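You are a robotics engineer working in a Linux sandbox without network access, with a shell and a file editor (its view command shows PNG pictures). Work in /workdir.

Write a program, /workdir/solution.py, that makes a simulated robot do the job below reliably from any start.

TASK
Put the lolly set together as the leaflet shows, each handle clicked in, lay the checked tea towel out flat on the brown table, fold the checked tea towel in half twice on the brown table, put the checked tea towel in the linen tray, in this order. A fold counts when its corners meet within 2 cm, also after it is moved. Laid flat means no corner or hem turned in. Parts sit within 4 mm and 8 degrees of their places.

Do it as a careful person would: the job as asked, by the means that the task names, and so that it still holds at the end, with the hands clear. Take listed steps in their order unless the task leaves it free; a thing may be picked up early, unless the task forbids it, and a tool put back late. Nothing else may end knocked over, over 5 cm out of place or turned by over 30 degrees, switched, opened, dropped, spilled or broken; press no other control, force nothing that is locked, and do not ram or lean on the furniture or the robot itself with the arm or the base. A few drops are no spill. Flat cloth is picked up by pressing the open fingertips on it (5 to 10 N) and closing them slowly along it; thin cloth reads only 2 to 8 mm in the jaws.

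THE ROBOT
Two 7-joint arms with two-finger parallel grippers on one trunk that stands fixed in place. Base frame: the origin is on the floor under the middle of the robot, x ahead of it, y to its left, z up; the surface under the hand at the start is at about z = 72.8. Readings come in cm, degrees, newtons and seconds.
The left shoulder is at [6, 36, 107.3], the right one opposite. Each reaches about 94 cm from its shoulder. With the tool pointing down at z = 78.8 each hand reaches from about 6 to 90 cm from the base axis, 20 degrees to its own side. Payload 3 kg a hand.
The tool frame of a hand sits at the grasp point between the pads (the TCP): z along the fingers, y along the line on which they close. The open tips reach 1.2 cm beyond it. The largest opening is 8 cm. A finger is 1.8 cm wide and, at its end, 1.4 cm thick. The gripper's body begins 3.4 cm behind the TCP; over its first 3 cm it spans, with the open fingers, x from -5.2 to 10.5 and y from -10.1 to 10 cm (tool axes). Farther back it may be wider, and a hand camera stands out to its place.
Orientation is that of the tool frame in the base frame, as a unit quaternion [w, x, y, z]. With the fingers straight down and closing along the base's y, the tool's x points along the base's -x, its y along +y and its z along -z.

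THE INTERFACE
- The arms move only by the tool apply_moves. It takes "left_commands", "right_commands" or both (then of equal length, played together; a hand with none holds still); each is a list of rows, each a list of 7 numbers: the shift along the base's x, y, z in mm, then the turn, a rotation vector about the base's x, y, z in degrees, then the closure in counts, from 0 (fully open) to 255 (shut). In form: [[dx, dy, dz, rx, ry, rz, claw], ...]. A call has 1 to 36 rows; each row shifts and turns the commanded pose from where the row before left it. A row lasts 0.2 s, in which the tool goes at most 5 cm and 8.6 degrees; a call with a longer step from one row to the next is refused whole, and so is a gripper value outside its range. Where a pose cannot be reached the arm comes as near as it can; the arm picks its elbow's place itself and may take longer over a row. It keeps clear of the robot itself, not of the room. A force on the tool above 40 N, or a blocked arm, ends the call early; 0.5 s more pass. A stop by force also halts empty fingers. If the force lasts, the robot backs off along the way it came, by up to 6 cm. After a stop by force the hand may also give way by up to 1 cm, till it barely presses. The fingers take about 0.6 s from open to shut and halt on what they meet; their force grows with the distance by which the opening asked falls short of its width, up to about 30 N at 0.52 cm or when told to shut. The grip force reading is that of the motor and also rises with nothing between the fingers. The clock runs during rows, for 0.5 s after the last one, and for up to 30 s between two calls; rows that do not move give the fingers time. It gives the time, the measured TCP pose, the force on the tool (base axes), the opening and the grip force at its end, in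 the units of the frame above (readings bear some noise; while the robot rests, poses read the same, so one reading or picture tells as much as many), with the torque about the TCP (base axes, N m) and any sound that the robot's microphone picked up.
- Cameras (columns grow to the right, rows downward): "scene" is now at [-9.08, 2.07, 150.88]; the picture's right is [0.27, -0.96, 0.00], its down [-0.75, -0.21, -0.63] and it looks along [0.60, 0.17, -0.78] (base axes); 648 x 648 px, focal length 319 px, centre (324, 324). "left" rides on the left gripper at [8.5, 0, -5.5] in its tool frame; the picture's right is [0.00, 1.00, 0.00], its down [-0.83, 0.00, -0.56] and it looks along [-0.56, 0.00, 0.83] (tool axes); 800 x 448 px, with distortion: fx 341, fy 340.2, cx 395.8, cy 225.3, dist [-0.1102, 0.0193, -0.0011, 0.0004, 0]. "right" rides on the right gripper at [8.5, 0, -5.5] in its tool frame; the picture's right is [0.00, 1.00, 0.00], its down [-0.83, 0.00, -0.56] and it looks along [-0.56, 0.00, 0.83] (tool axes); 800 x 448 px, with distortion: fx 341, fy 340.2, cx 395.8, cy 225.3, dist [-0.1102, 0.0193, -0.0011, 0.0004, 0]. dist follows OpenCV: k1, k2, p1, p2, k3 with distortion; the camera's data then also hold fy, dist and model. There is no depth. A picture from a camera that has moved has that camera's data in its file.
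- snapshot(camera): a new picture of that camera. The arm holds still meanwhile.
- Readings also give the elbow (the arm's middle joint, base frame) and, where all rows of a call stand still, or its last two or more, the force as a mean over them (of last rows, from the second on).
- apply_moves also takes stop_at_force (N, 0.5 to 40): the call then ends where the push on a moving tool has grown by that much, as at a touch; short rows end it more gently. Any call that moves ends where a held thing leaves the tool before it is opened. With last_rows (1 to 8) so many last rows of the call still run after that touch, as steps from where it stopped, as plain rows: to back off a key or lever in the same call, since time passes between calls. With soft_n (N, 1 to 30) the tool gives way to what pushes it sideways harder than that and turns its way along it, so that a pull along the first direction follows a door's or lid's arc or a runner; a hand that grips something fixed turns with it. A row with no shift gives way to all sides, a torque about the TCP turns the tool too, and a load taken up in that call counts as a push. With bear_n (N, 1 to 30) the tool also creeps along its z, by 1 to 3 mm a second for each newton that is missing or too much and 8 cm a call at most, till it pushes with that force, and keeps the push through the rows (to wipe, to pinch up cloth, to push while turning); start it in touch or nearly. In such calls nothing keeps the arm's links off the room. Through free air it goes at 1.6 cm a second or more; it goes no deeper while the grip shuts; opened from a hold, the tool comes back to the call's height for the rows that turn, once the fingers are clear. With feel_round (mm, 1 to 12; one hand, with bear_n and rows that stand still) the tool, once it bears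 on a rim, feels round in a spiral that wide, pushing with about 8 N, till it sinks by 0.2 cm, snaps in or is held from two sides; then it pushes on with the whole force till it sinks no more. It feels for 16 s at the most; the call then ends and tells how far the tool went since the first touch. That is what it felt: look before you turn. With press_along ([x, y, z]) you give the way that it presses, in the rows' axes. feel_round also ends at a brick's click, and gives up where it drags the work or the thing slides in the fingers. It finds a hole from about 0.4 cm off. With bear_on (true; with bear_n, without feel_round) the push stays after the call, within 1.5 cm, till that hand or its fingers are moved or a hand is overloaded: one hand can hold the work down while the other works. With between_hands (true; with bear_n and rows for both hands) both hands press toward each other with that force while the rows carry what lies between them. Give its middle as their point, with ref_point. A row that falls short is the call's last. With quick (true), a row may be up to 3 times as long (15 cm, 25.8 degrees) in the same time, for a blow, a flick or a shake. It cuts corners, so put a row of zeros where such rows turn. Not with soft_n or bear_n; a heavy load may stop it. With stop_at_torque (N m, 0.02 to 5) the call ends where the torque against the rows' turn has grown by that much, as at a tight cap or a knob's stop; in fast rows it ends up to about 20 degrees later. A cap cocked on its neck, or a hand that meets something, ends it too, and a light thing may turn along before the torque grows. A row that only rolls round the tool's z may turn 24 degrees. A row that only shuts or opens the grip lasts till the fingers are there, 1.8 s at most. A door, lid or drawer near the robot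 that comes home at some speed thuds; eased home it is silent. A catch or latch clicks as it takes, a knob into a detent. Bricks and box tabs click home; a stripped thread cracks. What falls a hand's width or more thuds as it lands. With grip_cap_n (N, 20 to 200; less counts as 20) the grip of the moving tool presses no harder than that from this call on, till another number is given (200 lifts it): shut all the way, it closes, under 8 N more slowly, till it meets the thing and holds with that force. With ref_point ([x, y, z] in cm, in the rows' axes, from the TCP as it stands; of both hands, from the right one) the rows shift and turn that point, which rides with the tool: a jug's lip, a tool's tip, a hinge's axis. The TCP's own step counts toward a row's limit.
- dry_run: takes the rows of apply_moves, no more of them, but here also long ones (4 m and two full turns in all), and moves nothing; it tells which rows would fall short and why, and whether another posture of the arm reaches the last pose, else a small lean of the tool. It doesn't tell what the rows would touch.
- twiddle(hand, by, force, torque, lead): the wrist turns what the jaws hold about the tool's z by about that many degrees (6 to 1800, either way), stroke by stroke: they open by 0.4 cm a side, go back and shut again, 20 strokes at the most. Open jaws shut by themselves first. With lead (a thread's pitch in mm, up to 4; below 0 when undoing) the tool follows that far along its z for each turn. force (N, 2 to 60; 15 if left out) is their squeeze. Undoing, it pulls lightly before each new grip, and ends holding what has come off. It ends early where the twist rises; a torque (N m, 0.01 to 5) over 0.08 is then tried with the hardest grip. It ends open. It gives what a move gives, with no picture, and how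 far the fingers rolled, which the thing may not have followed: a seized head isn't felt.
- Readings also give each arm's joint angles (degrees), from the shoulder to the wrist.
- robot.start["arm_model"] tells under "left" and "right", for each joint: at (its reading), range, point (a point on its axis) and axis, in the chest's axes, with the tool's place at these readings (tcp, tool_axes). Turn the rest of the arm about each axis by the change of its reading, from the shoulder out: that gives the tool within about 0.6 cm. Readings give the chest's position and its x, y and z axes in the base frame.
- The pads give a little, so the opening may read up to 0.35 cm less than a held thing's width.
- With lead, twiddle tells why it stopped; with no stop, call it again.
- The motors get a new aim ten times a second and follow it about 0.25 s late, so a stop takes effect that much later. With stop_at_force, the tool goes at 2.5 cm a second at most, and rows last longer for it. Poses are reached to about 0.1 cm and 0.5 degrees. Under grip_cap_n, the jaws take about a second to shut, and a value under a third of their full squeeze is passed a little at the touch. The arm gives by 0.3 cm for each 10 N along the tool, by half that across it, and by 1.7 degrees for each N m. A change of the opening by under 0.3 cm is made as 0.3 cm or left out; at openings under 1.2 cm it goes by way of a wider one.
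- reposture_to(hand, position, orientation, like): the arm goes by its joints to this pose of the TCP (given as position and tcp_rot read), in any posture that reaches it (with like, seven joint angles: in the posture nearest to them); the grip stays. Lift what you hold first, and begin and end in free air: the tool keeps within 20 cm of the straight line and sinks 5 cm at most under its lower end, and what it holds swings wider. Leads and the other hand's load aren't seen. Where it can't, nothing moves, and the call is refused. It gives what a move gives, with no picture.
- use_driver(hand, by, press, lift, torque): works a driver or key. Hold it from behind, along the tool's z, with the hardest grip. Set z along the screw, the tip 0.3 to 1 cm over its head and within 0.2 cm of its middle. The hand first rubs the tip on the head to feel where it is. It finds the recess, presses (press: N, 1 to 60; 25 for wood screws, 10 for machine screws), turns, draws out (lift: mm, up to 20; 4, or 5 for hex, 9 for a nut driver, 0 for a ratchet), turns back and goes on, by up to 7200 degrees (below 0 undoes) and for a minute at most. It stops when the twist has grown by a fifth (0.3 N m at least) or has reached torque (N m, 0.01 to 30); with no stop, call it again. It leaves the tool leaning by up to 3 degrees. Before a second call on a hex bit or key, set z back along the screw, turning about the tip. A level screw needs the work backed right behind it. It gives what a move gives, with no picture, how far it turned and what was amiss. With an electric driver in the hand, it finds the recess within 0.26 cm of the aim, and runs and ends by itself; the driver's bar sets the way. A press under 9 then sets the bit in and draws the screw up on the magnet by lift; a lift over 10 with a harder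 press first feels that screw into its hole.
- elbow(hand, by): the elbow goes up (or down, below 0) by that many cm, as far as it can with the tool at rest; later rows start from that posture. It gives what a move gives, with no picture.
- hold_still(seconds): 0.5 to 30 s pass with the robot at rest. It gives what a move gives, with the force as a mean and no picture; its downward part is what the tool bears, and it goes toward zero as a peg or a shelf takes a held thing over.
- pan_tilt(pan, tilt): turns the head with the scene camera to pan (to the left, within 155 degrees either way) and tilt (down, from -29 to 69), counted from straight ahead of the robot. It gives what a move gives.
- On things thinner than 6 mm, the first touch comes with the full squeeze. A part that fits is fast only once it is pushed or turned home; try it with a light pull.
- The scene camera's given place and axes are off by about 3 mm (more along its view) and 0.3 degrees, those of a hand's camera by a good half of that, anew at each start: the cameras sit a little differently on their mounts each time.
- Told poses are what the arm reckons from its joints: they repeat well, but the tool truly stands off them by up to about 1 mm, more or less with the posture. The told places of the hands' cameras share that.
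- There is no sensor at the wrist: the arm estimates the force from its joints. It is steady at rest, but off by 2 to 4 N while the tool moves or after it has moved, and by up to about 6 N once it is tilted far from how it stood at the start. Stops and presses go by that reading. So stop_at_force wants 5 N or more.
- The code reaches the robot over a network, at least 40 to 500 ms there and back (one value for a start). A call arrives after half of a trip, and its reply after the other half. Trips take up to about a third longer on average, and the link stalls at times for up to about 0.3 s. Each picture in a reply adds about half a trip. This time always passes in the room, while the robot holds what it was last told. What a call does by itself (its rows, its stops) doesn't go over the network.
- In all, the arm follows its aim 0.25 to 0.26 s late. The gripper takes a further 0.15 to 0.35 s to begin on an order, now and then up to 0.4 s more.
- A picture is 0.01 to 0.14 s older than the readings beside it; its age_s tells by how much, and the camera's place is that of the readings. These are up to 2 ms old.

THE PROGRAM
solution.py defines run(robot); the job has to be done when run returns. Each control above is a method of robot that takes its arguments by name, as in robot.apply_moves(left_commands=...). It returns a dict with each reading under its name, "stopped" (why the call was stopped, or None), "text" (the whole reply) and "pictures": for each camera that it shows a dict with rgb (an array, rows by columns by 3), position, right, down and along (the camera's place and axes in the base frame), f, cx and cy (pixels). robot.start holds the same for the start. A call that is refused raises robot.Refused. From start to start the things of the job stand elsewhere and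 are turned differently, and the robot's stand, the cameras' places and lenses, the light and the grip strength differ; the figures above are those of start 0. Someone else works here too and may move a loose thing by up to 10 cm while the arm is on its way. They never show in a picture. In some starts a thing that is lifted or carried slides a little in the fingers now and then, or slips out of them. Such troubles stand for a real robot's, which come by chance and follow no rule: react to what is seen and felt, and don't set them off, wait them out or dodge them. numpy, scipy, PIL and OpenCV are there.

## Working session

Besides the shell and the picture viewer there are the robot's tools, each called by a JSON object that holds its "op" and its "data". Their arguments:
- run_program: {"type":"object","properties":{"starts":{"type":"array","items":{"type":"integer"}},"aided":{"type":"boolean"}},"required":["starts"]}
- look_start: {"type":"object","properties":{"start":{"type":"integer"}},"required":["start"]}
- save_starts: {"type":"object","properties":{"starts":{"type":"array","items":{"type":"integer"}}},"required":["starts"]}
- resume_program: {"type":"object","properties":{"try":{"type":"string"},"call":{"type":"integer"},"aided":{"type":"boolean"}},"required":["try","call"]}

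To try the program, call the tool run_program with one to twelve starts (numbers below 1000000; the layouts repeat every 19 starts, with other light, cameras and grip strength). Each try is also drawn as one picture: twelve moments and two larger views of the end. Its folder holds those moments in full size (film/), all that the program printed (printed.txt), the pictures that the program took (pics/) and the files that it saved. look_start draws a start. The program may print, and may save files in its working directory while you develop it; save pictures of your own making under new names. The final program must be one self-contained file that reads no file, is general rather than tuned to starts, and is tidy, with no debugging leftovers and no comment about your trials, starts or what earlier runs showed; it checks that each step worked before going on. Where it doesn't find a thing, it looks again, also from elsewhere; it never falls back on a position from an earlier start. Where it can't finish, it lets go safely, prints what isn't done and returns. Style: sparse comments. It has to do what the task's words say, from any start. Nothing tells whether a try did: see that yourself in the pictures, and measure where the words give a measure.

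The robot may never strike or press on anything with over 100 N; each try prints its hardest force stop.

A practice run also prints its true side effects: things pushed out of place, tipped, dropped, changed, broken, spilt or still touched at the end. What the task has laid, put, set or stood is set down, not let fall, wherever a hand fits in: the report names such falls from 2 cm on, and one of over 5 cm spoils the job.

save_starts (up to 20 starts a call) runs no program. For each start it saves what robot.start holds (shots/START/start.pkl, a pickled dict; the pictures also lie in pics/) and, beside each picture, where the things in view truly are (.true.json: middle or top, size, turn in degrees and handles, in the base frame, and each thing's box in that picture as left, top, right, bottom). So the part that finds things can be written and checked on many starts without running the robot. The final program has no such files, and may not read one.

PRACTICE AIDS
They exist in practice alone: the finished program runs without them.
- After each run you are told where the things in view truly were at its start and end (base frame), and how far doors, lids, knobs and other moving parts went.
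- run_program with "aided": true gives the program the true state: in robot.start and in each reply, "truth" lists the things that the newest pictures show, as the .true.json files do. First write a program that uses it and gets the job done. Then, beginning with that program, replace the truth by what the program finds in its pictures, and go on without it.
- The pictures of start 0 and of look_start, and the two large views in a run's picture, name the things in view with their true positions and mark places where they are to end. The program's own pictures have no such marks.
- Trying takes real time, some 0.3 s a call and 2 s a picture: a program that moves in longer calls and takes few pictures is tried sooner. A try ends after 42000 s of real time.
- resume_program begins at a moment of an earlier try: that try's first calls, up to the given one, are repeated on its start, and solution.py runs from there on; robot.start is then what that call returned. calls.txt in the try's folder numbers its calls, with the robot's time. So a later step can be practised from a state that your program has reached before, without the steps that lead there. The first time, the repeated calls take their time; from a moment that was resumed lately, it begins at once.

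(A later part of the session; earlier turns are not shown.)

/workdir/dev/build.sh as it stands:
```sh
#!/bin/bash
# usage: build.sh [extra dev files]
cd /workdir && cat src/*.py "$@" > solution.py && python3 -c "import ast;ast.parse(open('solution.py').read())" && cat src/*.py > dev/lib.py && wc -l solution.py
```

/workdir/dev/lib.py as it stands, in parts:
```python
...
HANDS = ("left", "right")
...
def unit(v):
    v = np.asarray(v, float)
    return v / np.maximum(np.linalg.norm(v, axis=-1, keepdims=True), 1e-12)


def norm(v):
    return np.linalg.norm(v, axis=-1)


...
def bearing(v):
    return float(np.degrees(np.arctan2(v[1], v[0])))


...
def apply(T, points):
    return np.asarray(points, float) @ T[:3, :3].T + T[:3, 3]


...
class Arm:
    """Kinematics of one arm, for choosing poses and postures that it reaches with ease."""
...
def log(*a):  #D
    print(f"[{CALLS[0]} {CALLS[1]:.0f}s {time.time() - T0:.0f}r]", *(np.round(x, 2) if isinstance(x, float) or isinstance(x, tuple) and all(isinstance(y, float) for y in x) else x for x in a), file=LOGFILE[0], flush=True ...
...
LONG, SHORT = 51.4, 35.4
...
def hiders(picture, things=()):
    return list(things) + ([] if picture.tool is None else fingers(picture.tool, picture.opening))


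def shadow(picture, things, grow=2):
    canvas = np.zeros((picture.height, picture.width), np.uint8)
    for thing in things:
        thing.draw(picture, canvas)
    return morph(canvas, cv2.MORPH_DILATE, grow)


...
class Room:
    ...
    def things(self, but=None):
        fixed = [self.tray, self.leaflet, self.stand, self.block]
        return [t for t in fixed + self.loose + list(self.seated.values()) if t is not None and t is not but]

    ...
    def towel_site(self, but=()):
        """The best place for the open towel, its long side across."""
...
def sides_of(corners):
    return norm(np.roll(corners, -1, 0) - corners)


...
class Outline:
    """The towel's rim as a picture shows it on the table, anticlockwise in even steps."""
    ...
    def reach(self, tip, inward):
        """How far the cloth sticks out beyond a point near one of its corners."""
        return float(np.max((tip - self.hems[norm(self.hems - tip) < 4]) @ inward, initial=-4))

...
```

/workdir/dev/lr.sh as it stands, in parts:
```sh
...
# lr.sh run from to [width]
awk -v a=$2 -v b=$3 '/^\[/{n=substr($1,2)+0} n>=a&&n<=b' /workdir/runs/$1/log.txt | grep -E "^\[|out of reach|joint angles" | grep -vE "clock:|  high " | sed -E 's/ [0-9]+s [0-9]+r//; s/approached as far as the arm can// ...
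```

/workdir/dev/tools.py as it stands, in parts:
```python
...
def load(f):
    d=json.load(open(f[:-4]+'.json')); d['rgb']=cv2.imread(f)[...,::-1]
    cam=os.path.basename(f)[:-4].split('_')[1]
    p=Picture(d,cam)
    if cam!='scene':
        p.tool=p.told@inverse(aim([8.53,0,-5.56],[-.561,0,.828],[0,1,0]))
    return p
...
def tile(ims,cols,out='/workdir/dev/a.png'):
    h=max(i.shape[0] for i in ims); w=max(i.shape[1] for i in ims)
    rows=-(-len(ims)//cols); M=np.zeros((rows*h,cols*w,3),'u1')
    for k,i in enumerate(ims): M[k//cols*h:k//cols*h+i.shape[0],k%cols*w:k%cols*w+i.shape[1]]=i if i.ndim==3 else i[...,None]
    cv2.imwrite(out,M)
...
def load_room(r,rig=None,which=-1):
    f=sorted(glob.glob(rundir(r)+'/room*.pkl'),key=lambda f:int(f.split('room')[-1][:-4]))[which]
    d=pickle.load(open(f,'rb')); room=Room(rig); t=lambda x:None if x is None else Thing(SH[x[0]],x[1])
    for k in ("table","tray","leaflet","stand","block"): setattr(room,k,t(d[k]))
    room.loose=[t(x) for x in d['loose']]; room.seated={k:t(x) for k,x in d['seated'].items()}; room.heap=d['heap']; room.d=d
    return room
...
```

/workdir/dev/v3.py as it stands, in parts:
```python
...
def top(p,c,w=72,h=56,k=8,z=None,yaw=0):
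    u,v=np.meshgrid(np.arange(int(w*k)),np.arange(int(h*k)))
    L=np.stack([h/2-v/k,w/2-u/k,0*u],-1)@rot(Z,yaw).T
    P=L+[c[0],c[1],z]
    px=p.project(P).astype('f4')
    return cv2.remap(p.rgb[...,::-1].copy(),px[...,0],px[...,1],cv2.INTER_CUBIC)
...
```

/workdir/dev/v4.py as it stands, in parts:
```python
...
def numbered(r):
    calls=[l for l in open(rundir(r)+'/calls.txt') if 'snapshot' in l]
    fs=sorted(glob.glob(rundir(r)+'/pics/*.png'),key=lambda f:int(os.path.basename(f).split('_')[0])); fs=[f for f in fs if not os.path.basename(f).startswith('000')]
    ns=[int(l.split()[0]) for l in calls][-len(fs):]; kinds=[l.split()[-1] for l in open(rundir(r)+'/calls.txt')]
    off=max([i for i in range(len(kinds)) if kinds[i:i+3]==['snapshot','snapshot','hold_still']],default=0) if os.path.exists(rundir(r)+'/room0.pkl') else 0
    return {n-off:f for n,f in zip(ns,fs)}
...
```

View /workdir/dev/a.png

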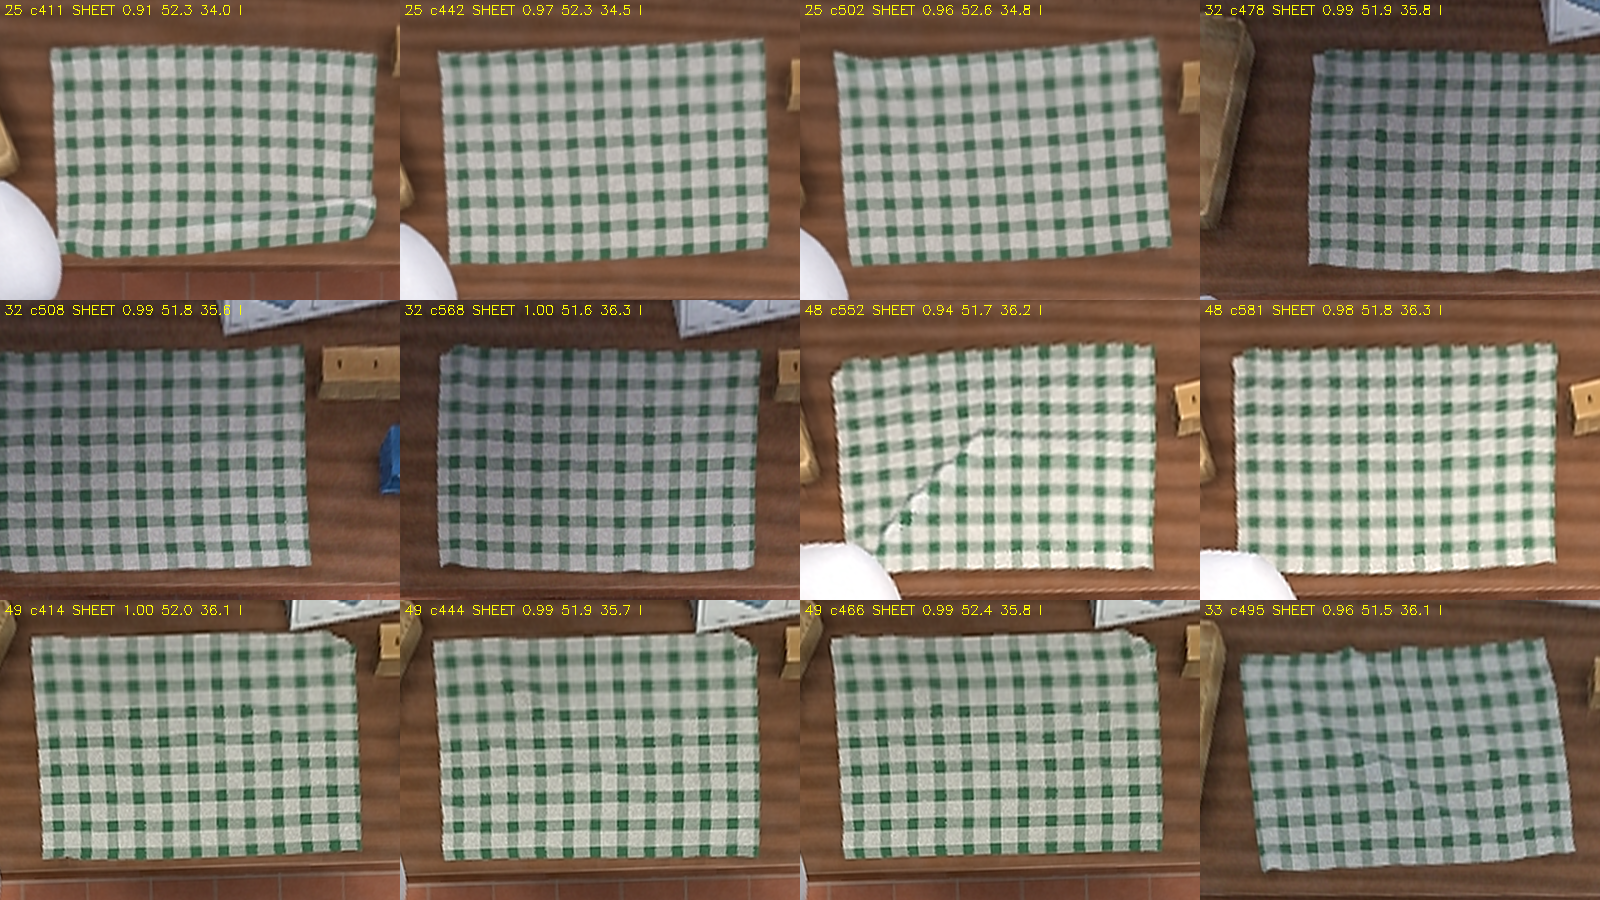

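```bash
cd /workdir; for s in 25 32 49; do echo == $s; grep -hE "HUNG|IRON|EDGE|measured" runs/111_start$s/log.txt | sed -E 's/measured.*\|/M/; s/ [0-9]+s [0-9]+r//' | cut -c1-170 | head -11; done; grep -n "^NIP\|^RIDGE\|NIP, \|HALF_DROP\b.*=\|^CORNERS\|^HALF\|^LANE\|^PACKET\|^LONG" src/*.py | head
```

```text
== 25
[402] EDGE 21.3,-25.0,36.4 25.3,-28.8,12.8 21.9,20.9,5.9 21.9,24.4,34.6 0.11 tcp [21.9 24.3 35.9] [ 22.  -24.3  36.6]
[417] M -22.1,-24.2,1.2 5.6,-27.2,0.0 9.7,23.7,0.0 -21.1,25.4,0.0 0.89 tcp
[417] IRON 1
[430] HUNG -28.6,-24.8,8.2 -26.6,-19.2,34.0 -27.1,20.1,34.6 -28.7,25.1,9.5 0.19 tcp [-26.5  19.3  36.5] [-26.5 -19.2  36. ]
[448] M -17.9,-25.4,0.6 13.8,-26.5,0.0 14.2,25.1,0.0 -17.3,25.3,0.0 0.94 tcp
[448] IRON -1
[459] HUNG 21.8,-19.6,33.6 21.2,-25.2,9.4 22.3,24.0,8.4 22.0,20.7,32.8 0.18 tcp [22.  19.3 35.4] [ 22.  -19.3  36.2]
[477] M -19.6,-26.9,0.4 11.3,-25.6,0.0 11.7,25.5,0.0 -20.1,24.3,0.0 0.94 tcp
[477] IRON 1
[489] HUNG -27.1,-24.8,8.1 -25.9,-19.3,34.0 -24.3,22.0,35.0 -28.1,23.8,8.8 0.16 tcp [-26.4  19.3  36.5] [-26.4 -19.3  36. ]
[508] M -17.3,-27.4,0.3 14.5,-26.3,0.0 14.7,24.2,0.0 -17.3,23.6,0.0 0.93 tcp
== 32
[439] EDGE 24.7,-20.8,6.7 21.3,-24.7,38.0 21.5,24.9,35.1 25.9,27.7,18.2 0.14 tcp [22.  24.5 36. ] [ 22.  -24.4  36.6]
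[453] M 15.1,-21.4,1.0 -18.2,-24.8,0.0 -18.1,24.8,0.0 2.4,25.1,0.0 0.78 tcp
[453] IRON 1
[466] HUNG -20.9,-20.2,34.2 -26.1,-24.6,6.6 -26.4,25.9,7.0 -21.8,18.5,34.9 0.21 tcp [-22.5  19.3  36. ] [-22.5 -19.3  36. ]
[484] M 18.1,-27.1,0.5 -16.7,-25.6,0.5 -15.8,25.2,0.0 17.0,22.7,0.0 0.98 tcp
[484] IRON -1
[496] HUNG 26.2,-25.8,7.6 21.4,-19.4,33.4 20.1,20.0,33.5 23.8,22.0,7.4 0.21 tcp [22.  19.2 35.4] [ 22.  -19.2  35.9]
[514] M 17.8,-26.2,0.6 -17.3,-27.4,0.4 -18.4,23.6,0.1 15.0,23.2,0.0 0.99 tcp
[514] IRON -1
[526] HUNG 25.1,-25.7,7.1 21.4,-19.1,33.6 20.1,19.4,34.6 24.0,22.4,7.9 0.2 tcp [22.  19.4 35.4] [ 22.  -19.2  36. ]
[544] M 17.8,-25.8,0.6 -15.7,-26.6,0.0 -18.7,23.8,0.1 14.8,23.6,0.0 0.98 tcp
== 49
[376] EDGE 21.3,-25.1,37.2 19.6,-25.8,5.3 21.4,25.2,3.6 21.2,25.1,37.1 0.12 tcp [22.  24.5 35.9] [ 22.  -24.5  36.3]
[390] M -19.5,-24.1,0.5 15.7,-25.0,0.0 15.1,26.6,0.0 -20.2,25.2,0.3 0.97 tcp
[390] IRON 1
[402] HUNG -25.6,-26.4,6.1 -20.9,-21.5,33.1 -20.6,19.6,34.0 -24.6,23.6,6.6 0.2 tcp [-22.   19.2  36. ] [-21.9 -19.3  36. ]
[420] M -17.8,-25.8,0.0 13.6,-22.2,0.0 17.4,26.2,0.0 -18.1,25.3,0.3 0.98 tcp
[420] IRON -1
[432] HUNG 21.1,-19.2,33.3 20.4,-23.1,9.0 27.0,22.5,7.7 22.0,20.5,32.8 0.2 tcp [22.  19.3 35.5] [ 22.  -19.4  35.6]
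[450] M -18.3,-24.2,0.0 13.9,-21.6,0.0 17.2,26.8,0.0 -17.6,26.0,0.1 0.99 tcp
[450] IRON 1
[472] M -17.5,-24.7,0.0 14.0,-20.9,0.0 17.5,27.3,0.0 -17.6,26.0,0.1 0.99 tcp
[472] IRON -1
src/12_models.py:26:LONG, SHORT = 51.4, 35.4
src/12_models.py:28:CORNERS = np.array([(1, 1, 0), (1, -1, 0), (-1, -1, 0), (-1, 1, 0)]) * [SHORT / 2, LONG / 2, 0]
src/12_models.py:30:LANE = Shape("half", "cloth", [box((0, -LONG / 4, 0), (SHORT, LONG / 4, 2))], grain=2.0)
src/12_models.py:31:PACKET = Shape("quarter", "cloth", [box((0, -LONG / 4, 0), (SHORT / 2, LONG / 4, 2))], grain=2.0)
src/12_models.py:33:HALF = np.sign(CORNERS) * [LONG / 4, SHORT / 2, 0] + (2.5 - LONG / 4) * X
src/12_models.py:34:HALF_DROP = 23.5
src/12_models.py:35:RIDGE, NIP = 5.9, 1.6  # The opening with which a ridge is pinched up, and how far inside a hem.
src/32_towel.py:220:        return {h: (end - axes @ [side * NIP, SIDE[h] * (RIDGE / 2 + 1.35), 0], -side * axes[:, 0], RIDGE) for h, end in zip(HANDS, ends)}
```

```bash
cd /workdir/dev && python3 v4.py 3 520 "HUNG" 111_start32:0,1 111_start25:1 111_start49:1 2>&1 | tail -3; cp a.png b.png;  python3 v4.py 3 520 "EDGE" 111_start32:0 111_start25:0  2>&1 | tail -3; python3 -c "
import cv2,numpy as np
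a=cv2.imread('a.png');b=cv2.imread('b.png');h=a.shape[0]
b[h:2*h,520:1560]=a[:h,:1040];cv2.imwrite('a.png',b)"
```

```text
(no output)
```

View /workdir/dev/a.png

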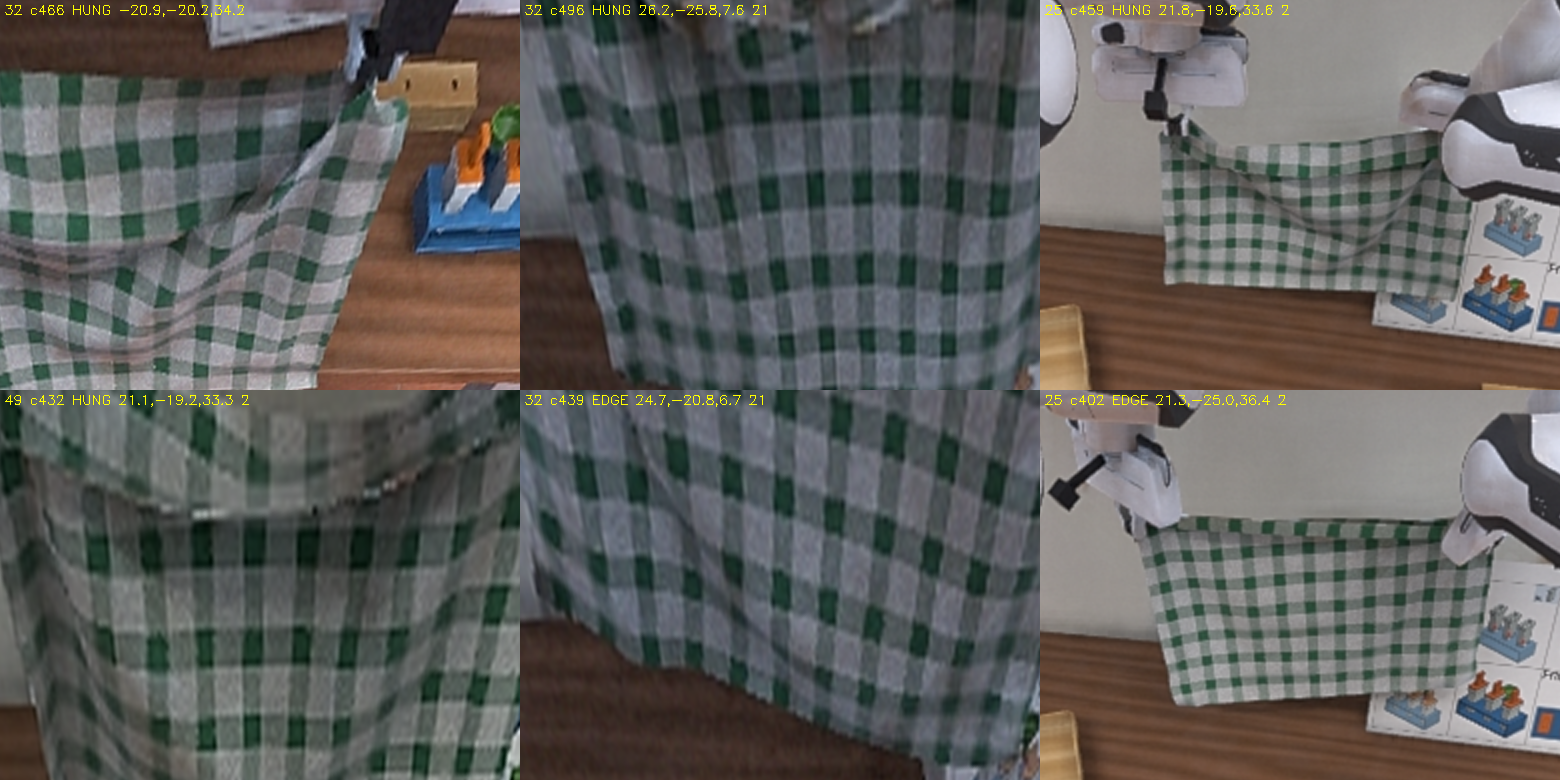

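```bash
cd /workdir; grep -l "FLIP" runs/*/log.txt | head -20; for f in $(grep -l "FLIP\|WIPE" runs/10[0-9]_*/log.txt); do echo == $f; grep -hE "FLIP|WIPE|measured|HUNG" $f | sed -E 's/measured.*sides/sides/; s/ [0-9]+s [0-9]+r//; s/HUNG.*/IRON/; s/(WIPE [a-zA-Z]+ \[[^]]*\]).*/\1/; s/\|.* ([0-9.]+) tcp.*/\1/' | tr '\n' ' ' | cut -c1-700; echo; done 2>/dev/null | head -50
```

```text
runs/098_start10/log.txt
runs/098_start12/log.txt
runs/098_start13/log.txt
runs/098_start14/log.txt
runs/098_start15/log.txt
runs/098_start16/log.txt
runs/098_start5/log.txt
runs/098_start6/log.txt
runs/098_start9/log.txt
runs/106_start18/log.txt
runs/106_start2/log.txt
runs/106_start29/log.txt
runs/106_start35/log.txt
runs/106_start7/log.txt
runs/106_start8/log.txt
== runs/106_start1/log.txt
[412] sides [51.36 31.31 46.83 34.92] lacks [-0.11  0.57  0.5   0.03] 0.9 [422] IRON [441] sides [49.61 35.47 51.95 28.4 ] lacks [ 0.16 -0.07  0.76  0.25] 0.87 [441] WIPE right [-19.62 -28.  ] [459] sides [49.56 35.5  51.93 28.4 ] lacks [ 0.15 -0.08  0.45  0.28] 0.87 [469] IRON [487] sides [50.22 34.82 52.04 20.95] lacks [-0.22 -1.53  0.41  0.31] 0.82 [497] IRON [509] WIPE left [18.58 23.44] [518] WIPE left [-3.49 30.87] [540] IRON [616] sides [52.17 32.7  49.53 35.12] lacks [ 0.08  0.61 -1.78  1.12] 0.95 [636] sides [51.16 34.82 51.41 35.  ] lacks [-0.18  0.48 -0.56  0.81] 0.98 [636] WIPE left [-22.22  26.55] [654] sides [52.01 34.98 51.24 34.81] lacks [-0.06  0.43 -0.3   0.99] 0.99 [664] I

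== runs/106_start18/log.txt
[428] IRON [505] sides [51.88 33.98 48.27 35.71] lacks [ 0.38  0.46 -1.25 -0.37] 0.96 [515] IRON [534] sides [51.98 33.93 51.38 29.34] lacks [ 0.41 -0.44  0.41 -0.03] 0.9 [544] IRON [557] WIPE left [11.83 26.72] [566] WIPE right [-17.09 -27.86] [579] FLIP 22.3 [606] IRON [619] WIPE None [-7.44 13.4 ] [631] IRON 

== runs/106_start2/log.txt
[450] IRON [469] sides [47.4  32.14 51.52 31.48] lacks [ 0.75 -0.07 -0.18  0.28] 0.9 [469] WIPE left [13.   22.59] [487] sides [49.55 32.15 51.6  29.73] lacks [ 0.03 -0.33 -0.03  0.37] 0.91 [497] IRON [509] WIPE right [-18.93 -28.77] [521] FLIP 20.39 

== runs/106_start28/log.txt
[375] sides [52.38 34.15 49.92 35.22] lacks [ 0.39  0.69 -0.09  0.01] 0.98 [385] IRON [404] sides [49.59 34.25 51.77 35.34] lacks [ 0.18 -0.28  0.26 -0.01] 0.95 [404] WIPE right [20.23  1.23] [424] sides [49.69 33.7  51.19 35.99] lacks [ 0.13 -0.17  0.27 -0.02] 0.96 [434] IRON [453] sides [51.63 32.14 52.01 33.23] lacks [-0.82  0.71  0.37  0.14] 0.93 [453] WIPE right [ 18.88 -27.03] [472] sides [50.69 32.35 52.03 33.51] lacks [-0.7   0.58  0.35  0.  ] 0.93 [493] sides [51.69 31.21 52.09 34.8 ] lacks [ 0.13  1.41  0.26 -0.08] 0.93 [493] WIPE right [ 18.66 -27.5 ] [512] sides [49.03 31.42 51.8  35.21] lacks [ 0.23 -1.25  0.37  0.14] 0.91 [523] IRON [542] sides [49.94 32.48 51.97 29.5 ] lacks [

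== runs/106_start29/log.txt
[436] IRON [454] WIPE left [18.48 26.61] [481] IRON [499] WIPE left [11.08 28.91] [517] FLIP 22.67 

== runs/106_start35/log.txt
[397] WIPE right [  3.65 -24.33] [406] WIPE left [-20.99  24.84] [416] WIPE right [ -8.49 -23.81] [439] IRON [452] WIPE left [ 9.81 26.59] [452] WIPE right [-23.08 -25.1 ] [461] WIPE left [-20.    28.64] [470] WIPE right [  9.5  -13.54] [482] FLIP 20.85 [577] sides [51.87 33.99 49.85 34.81] lacks [ 0.46  0.2  -0.42  1.88] 0.96 [587] IRON [606] sides [51.23 27.97 51.67 31.95] lacks [-0.75  0.69  0.52  0.75] 0.85 [606] WIPE left [-19.08  27.74] [624] sides [51.47 27.73 51.74 31.92] lacks [-0.75  0.78  0.49  0.49] 0.85 [634] IRON [647] WIPE right [  9.06 -25.55] [656] WIPE right [-16.51 -27.07] [665] WIPE left [-20.51  26.2 ] 

== runs/106_start4/log.txt
[433] IRON [461] IRON [488] WIPE right [-13.72 -31.94] [510] IRON [587] sides [50.09 33.93 49.55 35.51] lacks [ 0.47 -0.05 -0.88  0.62] 0.97 [597] IRON [616] sides [51.8  33.25 51.85 33.66] lacks [ 0.32 -0.04  0.12  0.32] 0.95 [637] sides [48.74 33.44 51.71 33.65] lacks [-0.72 -0.34  0.15  0.47] 0.89 [647] IRON [659] WIPE left [-18.84  26.57] [682] IRON 

== runs/106_start7/log.txt
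[391] sides [52.69 34.12 48.52 34.09] lacks [ 2.08  0.56 -1.16 -0.37] 0.95 [401] IRON [421] sides [51.52 31.55 51.85 29.16] lacks [ 1.04 -0.13  0.33  0.11] 0.87 [421] WIPE left [10.74 26.45] [439] sides [50.93 31.61 51.66 30.56] lacks [-0.43 -0.07  0.29 -0.03] 0.88 [449] IRON [462] WIPE right [-18.81 -26.05] [471] WIPE left [-16.49  27.42] [487] FLIP 23.02 

== runs/106_start8/log.txt
[404] sides [44.92 31.37 45.34 31.88] lacks [ 0.22 -0.02 -0.06 -0.08] 0.85 [414] IRON [429] WIPE left [12.2  23.56] [438] WIPE right [ 17.11 -30.67] [448] WIPE right [-17.04 -30.95] [472] IRON [485] WIPE left [17.56 26.27] [494] WIPE right [ 14.42 -27.82] [504] WIPE right [-17.72 -24.4 ] [518] FLIP 22.88 
```

```bash
cd /workdir; cat dev/t7.py | head -30; python3 dev/t7.py 100 2>&1 | cut -c1-210 | tail -24; ls -d runs/11[23]*; cut -c1-200 runs/113*/log.txt | head -50
```

```text
import re,glob,sys,numpy as np
np.set_printoptions(precision=1,suppress=True,linewidth=200)
P=lambda s,n:np.array([[float(v) for v in t.split(',')] for t in re.findall(r'(?<![\(\d,.-])'+','.join([r'-?\d+\.\d']*n)+r'(?![,\d\)])',s)])
for f in sorted(glob.glob('/workdir/runs/*_start*/log.txt')):
    if int(f[14:17])<int(sys.argv[1]): continue
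    m=p=u=None
    for l in open(f):
        if 'measured' in l and u is None: m=l
        if '] pinch' in l: p=l
        if 'up 1' in l: u=l
        if 'FOLD1' in l and u and p:
            try:
                e=''
                if m:
                    M=P(m.split('sides')[0],2); T=P(m.split('|')[1].split('tcp')[0],3)[:,:2]
                    M=M[[np.argmin(np.linalg.norm(M-t,axis=1)) for t in T]]
                    e=np.array([((M[a]+M[b]-T[a]-T[b])/2)@(T[b]-T[a])/np.linalg.norm(T[b]-T[a]) for a,b in((0,3),(1,2))]),np.array([np.linalg.norm(T[b]-T[a]) for a,b in((0,3),(1,2))]),'far' if T[1,0]>T[0,0] else 'near'
                print(f[14:-8].replace('_start','/'),*e,p.split('lean')[1].strip().replace(' ',''),P(u.split('03:')[0],3)[[0,3,1,2],2],re.findall(r'\d\d:(\d\.\d)',l))
            except Exception as x: pass
            u=m=None
111/22 [-0.3  0.4] [50.9 50.6] near [(0,0),(24,0)][0.27,0.24] [3.9 3.6 4.7 6.2] ['2.0', '1.7']
111/24 [0.5 0.2] [50.6 51. ] near [(0,0),(0,0)][0.22,0.22] [3.5 3.8 3.5 3.4] ['0.7', '0.7']
111/31 [-0.1 -0.2] [51.5 50.8] far [(12,0),(0,0)][0.29,0.29] [3.7 3.5 3.5 3.7] ['0.6', '1.2']
111/33 [0.1 0.2] [50.5 49.9] near [(12,0),(0,0)][0.31,0.23] [3.8 3.5 3.9 6.2] ['2.3', '2.5']
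111/34 [-0.5 -0.1] [50.8 50.7] near [(0,0),(0,0)][0.25,0.25] [3.8 3.4 3.4 3.5] ['0.5', '0.8']
runs/112_start3
runs/113_start3
[5 1096s 2r] SIDES [50.53 35.79 51.62 35.65]
[13 1130s 111r] pinch left right w [5.9 5.9] touch [0.19 0.19] lean [(0, 0), (12, 0)] [0.24, 0.26]
[16 1130s 117r] PINCHED 0 5.9 far [23.28 23.36] near [23.73 23.41] z [-0.02  0.38 -0.02 -0.02] [0.24, 0.26] [ 1.2 -1.6 -1.1] [ 0.1  3.8 -2.3]
[20 1139s 161r] SIDES [46.76 35.74 47.54 35.54]
[28 1164s 261r] pinch left right w [5.9 5.9] touch [0.21 0.18] lean [(0, 0), (12, 0)] [0.26, 0.26]
[31 1164s 269r] PINCHED 0.35 5.9 far [22.99 23.5 ] near [21.77 24.33] z [-0.02  0.38 -0.02 -0.02] [0.26, 0.26] [ 0.4 -0.3 -1.3] [-0.1  2.1 -1.2]
[35 1181s 356r] SIDES [46.33 35.81 45.89 35.58]
[43 1210s 465r] pinch left right w [5.9 5.9] touch [0.22 0.32] lean [(0, 0), (0, 0)] [0.31, 0.27]
[46 1210s 470r] PINCHED -0.35 5.9 far [23.74 22.61] near [22.08 20.61] z [-0.02  0.38 -0.02 -0.02] [0.31, 0.27] [ 0.6 -0.9 -0.9] [ 1.2  2.1 -0.4]
[50 1219s 494r] SIDES [46.32 35.61 42.87 35.56]
[57 1238s 549r]    SPIKE stopped in row 14 (right hand): the held thing left the tool; the commanded pose
[59 1241s 559r] pinch left right w [5.9 5.9] touch [0.21 0.18] lean [(0, 0), (0, 0)] [0.26, 0.26]
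[62 1241s 565r] PINCHED 0.7 5.9 far [21.37 23.72] near [18.41 22.31] z [-0.02  0.38 -0.02 -0.02] [0.26, 0.26] [ 0.5 -1.3 -0.2] [ 1.8  1.6 -1.5]
[66 1251s 601r] SIDES [44.96 35.7  40.39 35.68]
[74 1276s 686r] pinch left right w [5.9 5.9] touch [0.21 0.19] lean [(0, 0), (0, 0)] [0.27, 0.24]
[77 1276s 692r] PINCHED 0.5 5.9 far [22.21 23.16] near [19.73 20.83] z [-0.02  0.38 -0.02 -0.02] [0.27, 0.24] [ 0.9 -0.1 -0.8] [0.4 1.4 0.1]
[81 1279s 706r] LIFT 6 far [22.77 23.25] near [20.75 21.6 ] z [-0.02  0.38 -0.02 -0.02] [0.27, 0.24] [ 1.1 -0.5 -1.5] [ 1.7  1.5 -0.1]
[85 1283s 720r] LIFT 14 far [21.49 21.18] near [19.74 22.76] z [-0.02  0.38 -0.02 -0.02] [0.27, 0.24] [ 0.5 -0.5 -1.5] [ 0.6  1.  -1.7]
[89 1287s 739r] LIFT 27.5 far [24.12 24.14] near [21.68 25.77] z [3.48 3.68 2.18 6.38] [0.27, 0.24] [ 1.4 -0.2 -2.1] [ 2.   0.6 -1.6]
[93 1289s 752r] TAUT 0.3 far [24.03 24.12] near [21.66 25.82] z [3.48 3.58 2.08 6.28] [0.27, 0.24] [ 0.4  0.  -1.2] [ 2.1  0.7 -1.3]
[97 1292s 763r] TAUT 0.6 far [23.89 24.14] near [21.69 25.78] z [3.58 3.48 2.08 6.18] [0.27, 0.24] [-2.9 -1.4 -0.7] [ 4.5  1.1 -0.3]
[101 1295s 775r] TAUT -1.0 far [24.16 24.14] near [21.48 25.63] z [3.48 3.68 2.28 6.58] [0.27, 0.24] [-0.1 -1.9 -1.9] [ 0.9 -1.2  0.5]
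```

```bash
cd /workdir; cat > dev/t11.py <<'E'
# held corners relative to the tips (x ahead, y outward, z) when hung and when down
import re,glob,sys,numpy as np
np.set_printoptions(precision=1,suppress=True,linewidth=200,sign=' ',floatmode='fixed')
for f in sorted(glob.glob(f'/workdir/runs/{sys.argv[1]}_start*/log.txt')):
    side='1'; out=[]
    for l in open(f):
        if 'IRON' in l: side=l.split()[-1]; out=[]
        if ('HUNG' in l or '] DOWN' in l) and side!='-1':
            T=np.array([[float(v) for v in t.split(',')] for t in re.findall(r'-?\d+\.\d,-?\d+\.\d,-?\d+\.\d',l)])
            tips=np.array([float(v) for v in re.findall(r'-?\d+\.\d*',l.split('tcp')[1])]).reshape(-1,3)
            if len(T)==4 and len(tips)==2: out+=[(T[np.linalg.norm(T-t,axis=1).argmin()]-t)*[1,s,1] for t,s in zip(tips,(1,-1))]+['|']
        if 'measured' in l and out: print(f[23:-8],l.split()[0],*out,np.array([float(v) for v in re.findall(r'-?\d+\.\d*',l.split('sides')[1].split('|')[0])])[[0,3,1,4,5]]); out=[]
E
python3 dev/t11.py 111
```

```text
22 [430 [ 1.5  1.0 -1.7] [ 1.6 -0.0  1.0] | [ 1.4  1.8 -0.2] [ 1.3 -0.0  1.2] | [ 51.2  35.5  35.2   0.2   0.6]
24 [452 [ 1.1  1.1 -1.5] [ 1.7  0.3 -2.0] | [ 1.2  1.6 -0.2] [ 1.8  1.9 -0.1] | [51.2 35.5 35.5 -0.1  0.4]
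24 [652 [ 1.6  1.2 -1.5] [ 1.8  0.9 -1.8] | [ 1.6  1.6 -0.2] [ 1.7  1.9 -0.2] | [51.3 35.5 35.2 -0.2  0.5]
25 [448 [-0.6  0.8 -1.9] [-0.1 -0.0 -2.0] | [-0.3  1.9 -0.3] [-0.3  1.8 -0.5] | [51.9 33.4 33.0 -0.1  0.3]
25 [508 [ 2.1  2.7 -1.5] [ 0.5 -0.0 -2.0] | [ 2.9  2.4  0.2] [ 0.3  1.8 -0.5] | [51.0 32.8 33.9 -0.9  0.4]
25 [569 [-0.6  0.4 -2.0] [ 0.8  1.8 -2.2] | [-0.9  1.4 -0.3] [ 0.4  2.4 -0.6] | [ 51.5  32.9  33.5   0.0   0.2]
25 [697 [-0.6  0.9 -1.9] [ 0.4  0.1 -2.1] | [-0.7  1.8 -0.4] [ 0.2  1.8 -0.5] | [51.5 33.5 33.5 -0.0  0.2]
32 [484 [ 0.7 -0.8 -1.1] [ 1.6  0.9 -1.8] | [ 0.1 -0.1 -0.3] [ 1.8  1.7 -0.4] | [52.1 34.5 34.8  1.3 -0.1]
32 [574 [-0.1 -0.3 -0.5] [ 1.5  0.4 -2.0] | [-0.1  0.1 -0.3] [ 1.5  1.7 -0.2] | [51.2 35.6 35.2  1.2 -0.2]
33 [501 [ 1.7  1.2 -1.6] [ 1.7  0.9 -1.8] | [ 1.8  1.6 -0.3] [ 1.8  1.8 -0.2] | [ 50.1  35.0  34.2   0.1   1.1]
33 [561 [ 1.6  0.7 -2.0] [ 1.4  0.6 -1.9] | [ 1.8  1.6 -0.4] [ 1.5  1.8 -0.2] | [ 51.4  34.7  35.0   0.1   0.6]
34 [503 [ 1.4  0.3 -1.9] [ 1.7  0.5 -1.9] | [ 1.5  1.9 -0.2] [ 1.8  1.7 -0.5] | [ 51.0  35.9  35.4   0.1   0.7]
48 [646 [-2.1  1.5 -5.1] [ 0.6  1.8 -1.5] | [-4.2  0.4 -0.2] [ 0.9  1.8  0.5] | [44.1 30.5 35.5 -1.3 -0.1]
48 [709 [-0.3 -1.0 -1.3] [ 0.6  0.6 -2.7] | [-0.4 -0.2 -0.3] [ 1.3  1.7  0.3] | [ 52.6  32.5  35.1   0.3   0.2]
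48 [738 [ 2.6  1.7 -1.6] [ 0.7  1.1 -2.3] | [ 2.4  2.5 -0.2] [ 1.4  1.6  0.6] | [ 51.4  34.8  35.2   0.6   0.1]
49 [420 [ 1.4  0.4 -2.0] [ 1.0  2.2 -2.9] | [ 1.2  1.9 -0.2] [-2.7  0.2 -0.2] | [52.1 35.6 31.4 -0.0 -0.1]
49 [683 [ 1.7  0.5 -2.0] [ 2.5 -0.9 -2.0] | [ 1.6  1.9 -0.3] [ 1.5 -0.6 -0.4] | [50.2 34.5 31.1 -1.0 -0.1]
```

```bash
cd /workdir/dev && python3 v4.py 3 520 "\] down" 111_start22 111_start31:0 111_start34:0 2>&1 | tail -3; for s in 22 31 34; do grep -hE "below|\] down|let go|PACKET|FOLD|at rim|shut" ../runs/111_start$s/log.txt | sed -E 's/ [0-9]+s [0-9]+r//' | cut -c1-190 | head -9; done
```

```text
[452] FOLD1 3.8,22.9,0.0 -22.2,-1.1,0.0 -23.1,-1.5,1.3 1.9,22.9,0.5 03:2.0(-1.9,0.1,0.5) 12:1.7(-0.9,-0.5,1.3) [6.05, 5.98]
[456] below [-24.34  -1.62  -6.28 -19.63] | 2.4,23.4,0.0 -23.0,-1.1,0.0 -23.9,-1.6,1.3 0.5,23.5,0.5 03:2.0(-1.9,0.0,0.5) 12:1.7(-0.9,-0.5,1.3) [0.0, 0.0]
[464] at rim 5.3,10.1,0.0 -29.3,3.6,-0.2 -30.7,3.7,0.7 3.7,11.1,0.5 03:2.0(-1.6,1.0,0.5) 12:1.7(-1.4,0.1,0.9) [0.0, 0.0]
[473] shut 4.9,9.9,0.0 -29.3,3.3,1.6 -30.3,3.4,3.0 3.3,10.9,0.5 03:2.0(-1.6,1.0,0.5) 12:1.7(-1.0,0.1,1.4) [0.31, 0.34]
[482] below [-26.1    4.59 -20.61 -20.84] | -25.9,2.4,0.0 -14.4,6.1,11.8 -15.1,6.2,13.3 -24.7,4.7,0.0 03:2.5(1.1,2.3,0.0) 12:1.7(-0.7,0.1,1.5) [0.27, 0.27]
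[485] below [-26.37   4.48 -20.1  -20.68] | -26.0,2.4,0.0 -21.1,5.0,5.8 -21.8,5.2,7.2 -24.8,4.7,0.0 max 8.7 [0.27, 0.27]
[487] down -26.5,2.3,0.0 -23.3,4.5,2.9 -24.0,4.7,4.4 -25.5,4.4,0.3 max 5.6 [0.27, 0.27]
[489] let go -26.5,2.3,0.0 -23.3,4.5,2.9 -24.0,4.7,4.4 -25.5,4.4,0.3 max 5.6 [3.94, 3.94]
[491] PACKET [19.74 18.88] 26.4 | -26.6,2.2,0.0 -24.8,4.6,0.2 -25.0,4.4,2.0 -25.5,4.5,0.0 max 3.3 [3.94, 3.94]
[492] FOLD1 -18.4,-9.6,0.7 16.0,-18.6,0.3 16.9,-17.8,0.0 -17.9,-9.5,0.3 03:0.6(0.5,0.1,-0.3) 12:1.2(0.9,0.8,-0.3) [6.0, 6.02]
[495] below [-12.3   15.06 -19.26  -9.85] | -19.1,-9.6,0.7 15.3,-18.9,0.3 16.2,-18.1,0.0 -18.6,-9.5,0.3 03:0.6(0.5,0.1,-0.3) 12:1.2(0.9,0.8,-0.3) [0.0, 0.0]
[503] at rim -24.7,-9.6,-0.7 10.8,-10.1,0.3 11.4,-9.0,0.0 -24.2,-9.3,-0.7 03:0.5(0.5,0.3,0.0) 12:1.2(0.6,1.0,-0.3) [0.0, 0.0]
[512] shut -24.4,-8.9,3.2 10.1,-10.1,0.5 10.6,-9.2,0.0 -24.0,-8.8,2.7 03:0.7(0.4,0.1,-0.6) 12:1.1(0.5,0.9,-0.4) [0.29, 0.29]
[521] below [-20.05  14.39 -18.65 -11.42] | -9.1,-9.2,13.5 -17.6,-11.3,0.0 -18.5,-10.2,0.2 -8.9,-9.1,12.8 03:0.7(0.2,0.1,-0.7) 12:1.5(-0.9,1.1,0.2) [0.27, 0.29]
[524] below [-19.62  14.34 -18.48 -11.62] | -14.5,-10.6,7.3 -17.6,-11.3,0.0 -18.5,-10.2,0.2 -14.3,-10.5,6.7 max 8.2 [0.27, 0.29]
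[526] down -16.2,-10.9,4.5 -17.7,-11.3,0.0 -18.6,-10.2,0.2 -15.9,-10.9,3.8 max 4.9 [0.27, 0.29]
[528] let go -16.2,-10.9,4.5 -17.7,-11.3,0.0 -18.6,-10.2,0.2 -15.9,-10.9,3.8 max 4.9 [4.05, 3.97]
[530] PACKET [18.84 19.03] 26.4 | -17.8,-11.4,1.0 -17.7,-11.3,0.0 -18.6,-10.2,0.2 -17.7,-11.2,0.5 max 1.6 [4.05, 3.97]
[525] FOLD1 11.4,-19.9,0.2 -21.9,-7.8,0.2 -22.1,-7.1,0.1 11.5,-19.4,0.1 03:0.5(0.0,0.5,-0.1) 12:0.8(-0.3,0.8,-0.1) [6.03, 6.0]
[528] below [-17.39  17.21 -23.41  -7.56] | 10.7,-19.0,0.2 -22.9,-7.7,0.2 -23.2,-6.9,0.1 10.7,-18.5,0.1 03:0.5(0.0,0.5,-0.1) 12:0.8(-0.3,0.8,-0.1) [0.0, 0.0]
[536] at rim 5.7,-21.4,0.3 -29.2,-15.7,0.2 -29.6,-15.0,-0.7 5.7,-21.0,0.1 03:0.5(0.0,0.4,-0.2) 12:1.2(-0.4,0.6,-0.9) [0.0, 0.0]
[545] shut 4.7,-21.3,0.3 -28.6,-15.3,2.9 -28.7,-14.6,3.0 4.8,-20.9,0.1 03:0.4(0.2,0.3,-0.2) 12:0.7(-0.1,0.7,0.1) [0.32, 0.35]
[554] below [-23.23   8.49 -23.79 -17.96] | -23.4,-17.9,0.0 -13.9,-16.7,12.6 -14.0,-16.0,12.7 -23.6,-17.6,0.2 03:0.4(-0.2,0.3,0.2) 12:0.7(-0.1,0.7,0.1) [0.25, 0.28]
[557] below [-23.19   7.47 -23.67 -18.42] | -23.5,-17.9,0.0 -19.3,-17.9,6.6 -19.5,-17.2,6.8 -23.6,-17.6,0.2 max 7.9 [0.25, 0.28]
[559] down -24.2,-18.0,0.0 -20.9,-18.4,3.8 -21.1,-17.7,3.9 -24.3,-17.7,0.2 max 5.0 [0.25, 0.28]
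[561] let go -24.2,-18.0,0.0 -20.9,-18.4,3.8 -21.1,-17.7,3.9 -24.3,-17.7,0.2 max 5.0 [4.03, 3.96]
[563] PACKET [18.8  18.94] 27.0 | -24.2,-18.0,0.0 -22.7,-18.6,0.6 -23.1,-17.8,0.5 -24.4,-17.7,0.2 max 2.0 [4.03, 3.96]
```

View /workdir/dev/a.png

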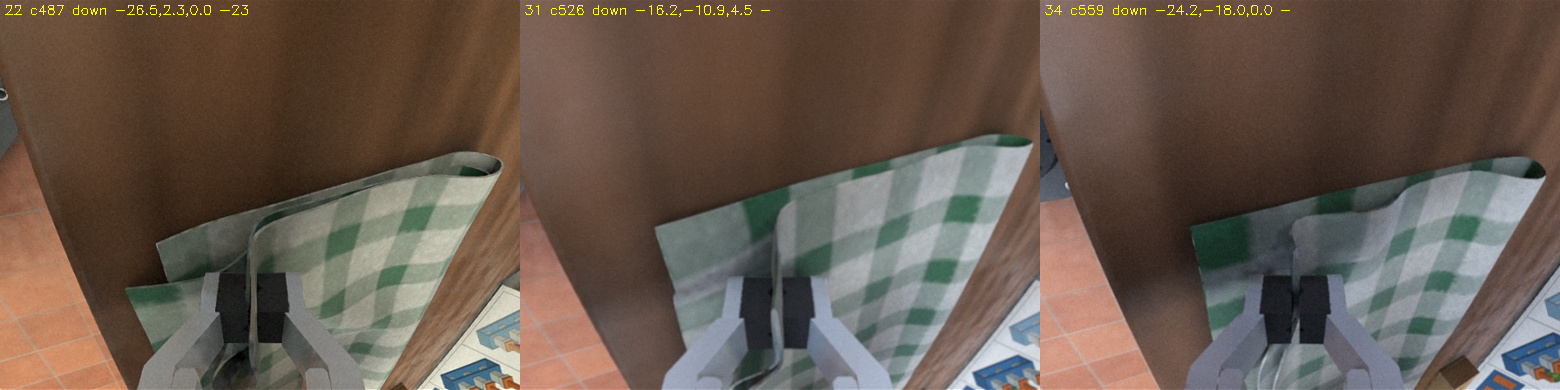

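```bash
cd /workdir/dev && ./build.sh && cat > t12.py <<'E'
# t12.py fromrun: extents of the half at its very corners against the truth
import sys; A=sys.argv[1:]; sys.argv=['x']
from v4 import *
np.set_printoptions(precision=1,suppress=True,linewidth=200,sign=' ',floatmode='fixed')
ims=[]
for f in sorted(glob.glob('/workdir/runs/*_start*/log.txt')):
    if int(f[14:17])<int(A[0]): continue
    r=f[14:-8]; m=None
    for l in open(f):
        if 'measured' in l: m=l
        if 'FOLD1' in l and m and int(l[1:].split()[0])-int(m[1:].split()[0])<3:
            n=int(m[1:].split()[0]); num=numbered(r); room=load_room(r)
            ps=[p for p in (load(num[k]) for k in num if n-7<=k<=n) if p.camera!='scene']
            room.rig=type("R",(),dict(arms={h:Arm(room.d["start"],h) for h in HANDS},mounts=room.d["mounts"])); site=room.towel_site()
            room.hidden=lambda p:shadow(p,hiders(p,room.things(room.tray)),3)
            C=apply(site,[[*map(float,t.split(',')),0] for t in m.split('measured ')[1].split()[:4]]); E=C.copy()
            for p in ps:
                o=Outline(room,p,0.4)
                for k in np.argsort(norm(C-p.eye))[:2]:
                    ways=[unit(C[(k+s)%4]-C[k]) for s in (1,-1)]
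                    E[k]=C[k]-sum(o.reach(C[k],w)*w for w in ways)
                    if k>1:
                        im=top(p,C[k]+3*sum(ways),12,12,k=200/12,z=room.z+.3,yaw=bearing(C[3]-C[0])); cv2.putText(im,f'{r[:3]}/{r[9:]} k{k}',(4,14),0,.5,(0,255,255)); ims.append(im)
            print(r,sides_of(C)-[SHORT,LONG/2]*2,sides_of(E)-[SHORT,LONG/2]*2,'diag %.1f'%(norm(E[0]-E[2])-norm(E[1]-E[3])),np.array([float(v) for v in m.split('lacks [')[1].split(']')[0].split()])[2:],re.findall(r'\d\d:(\d\.\d)',l))
tile(ims,8)
E
python3 t12.py 100
```

```text
2831 solution.py
111_start22 [-0.3  0.3  0.6  0.2] [ 1.5  0.3  1.5  0.2] diag 0.4 [-0.1  0.8] ['2.0', '1.7']
111_start24 [ 0.1 -0.1  0.9 -0.1] [ 2.2 -0.0  0.4  0.1] diag 0.1 [ 0.6  0.1] ['0.7', '0.7']
111_start31 [ 0.6 -0.4  0.6  0.1] [ 3.1 -0.1  0.7  0.1] diag -1.2 [ 0.4  0.1] ['0.6', '1.2']
111_start33 [ 1.0 -0.5  1.3 -0.1] [ 1.2 -0.5  1.7 -0.1] diag -0.0 [ 0.6  0.8] ['2.3', '2.5']
111_start34 [ 0.1 -0.5  0.4 -0.3] [ 1.8 -0.2  0.1 -0.1] diag 0.1 [ 0.4  0.6] ['0.5', '0.8']
```

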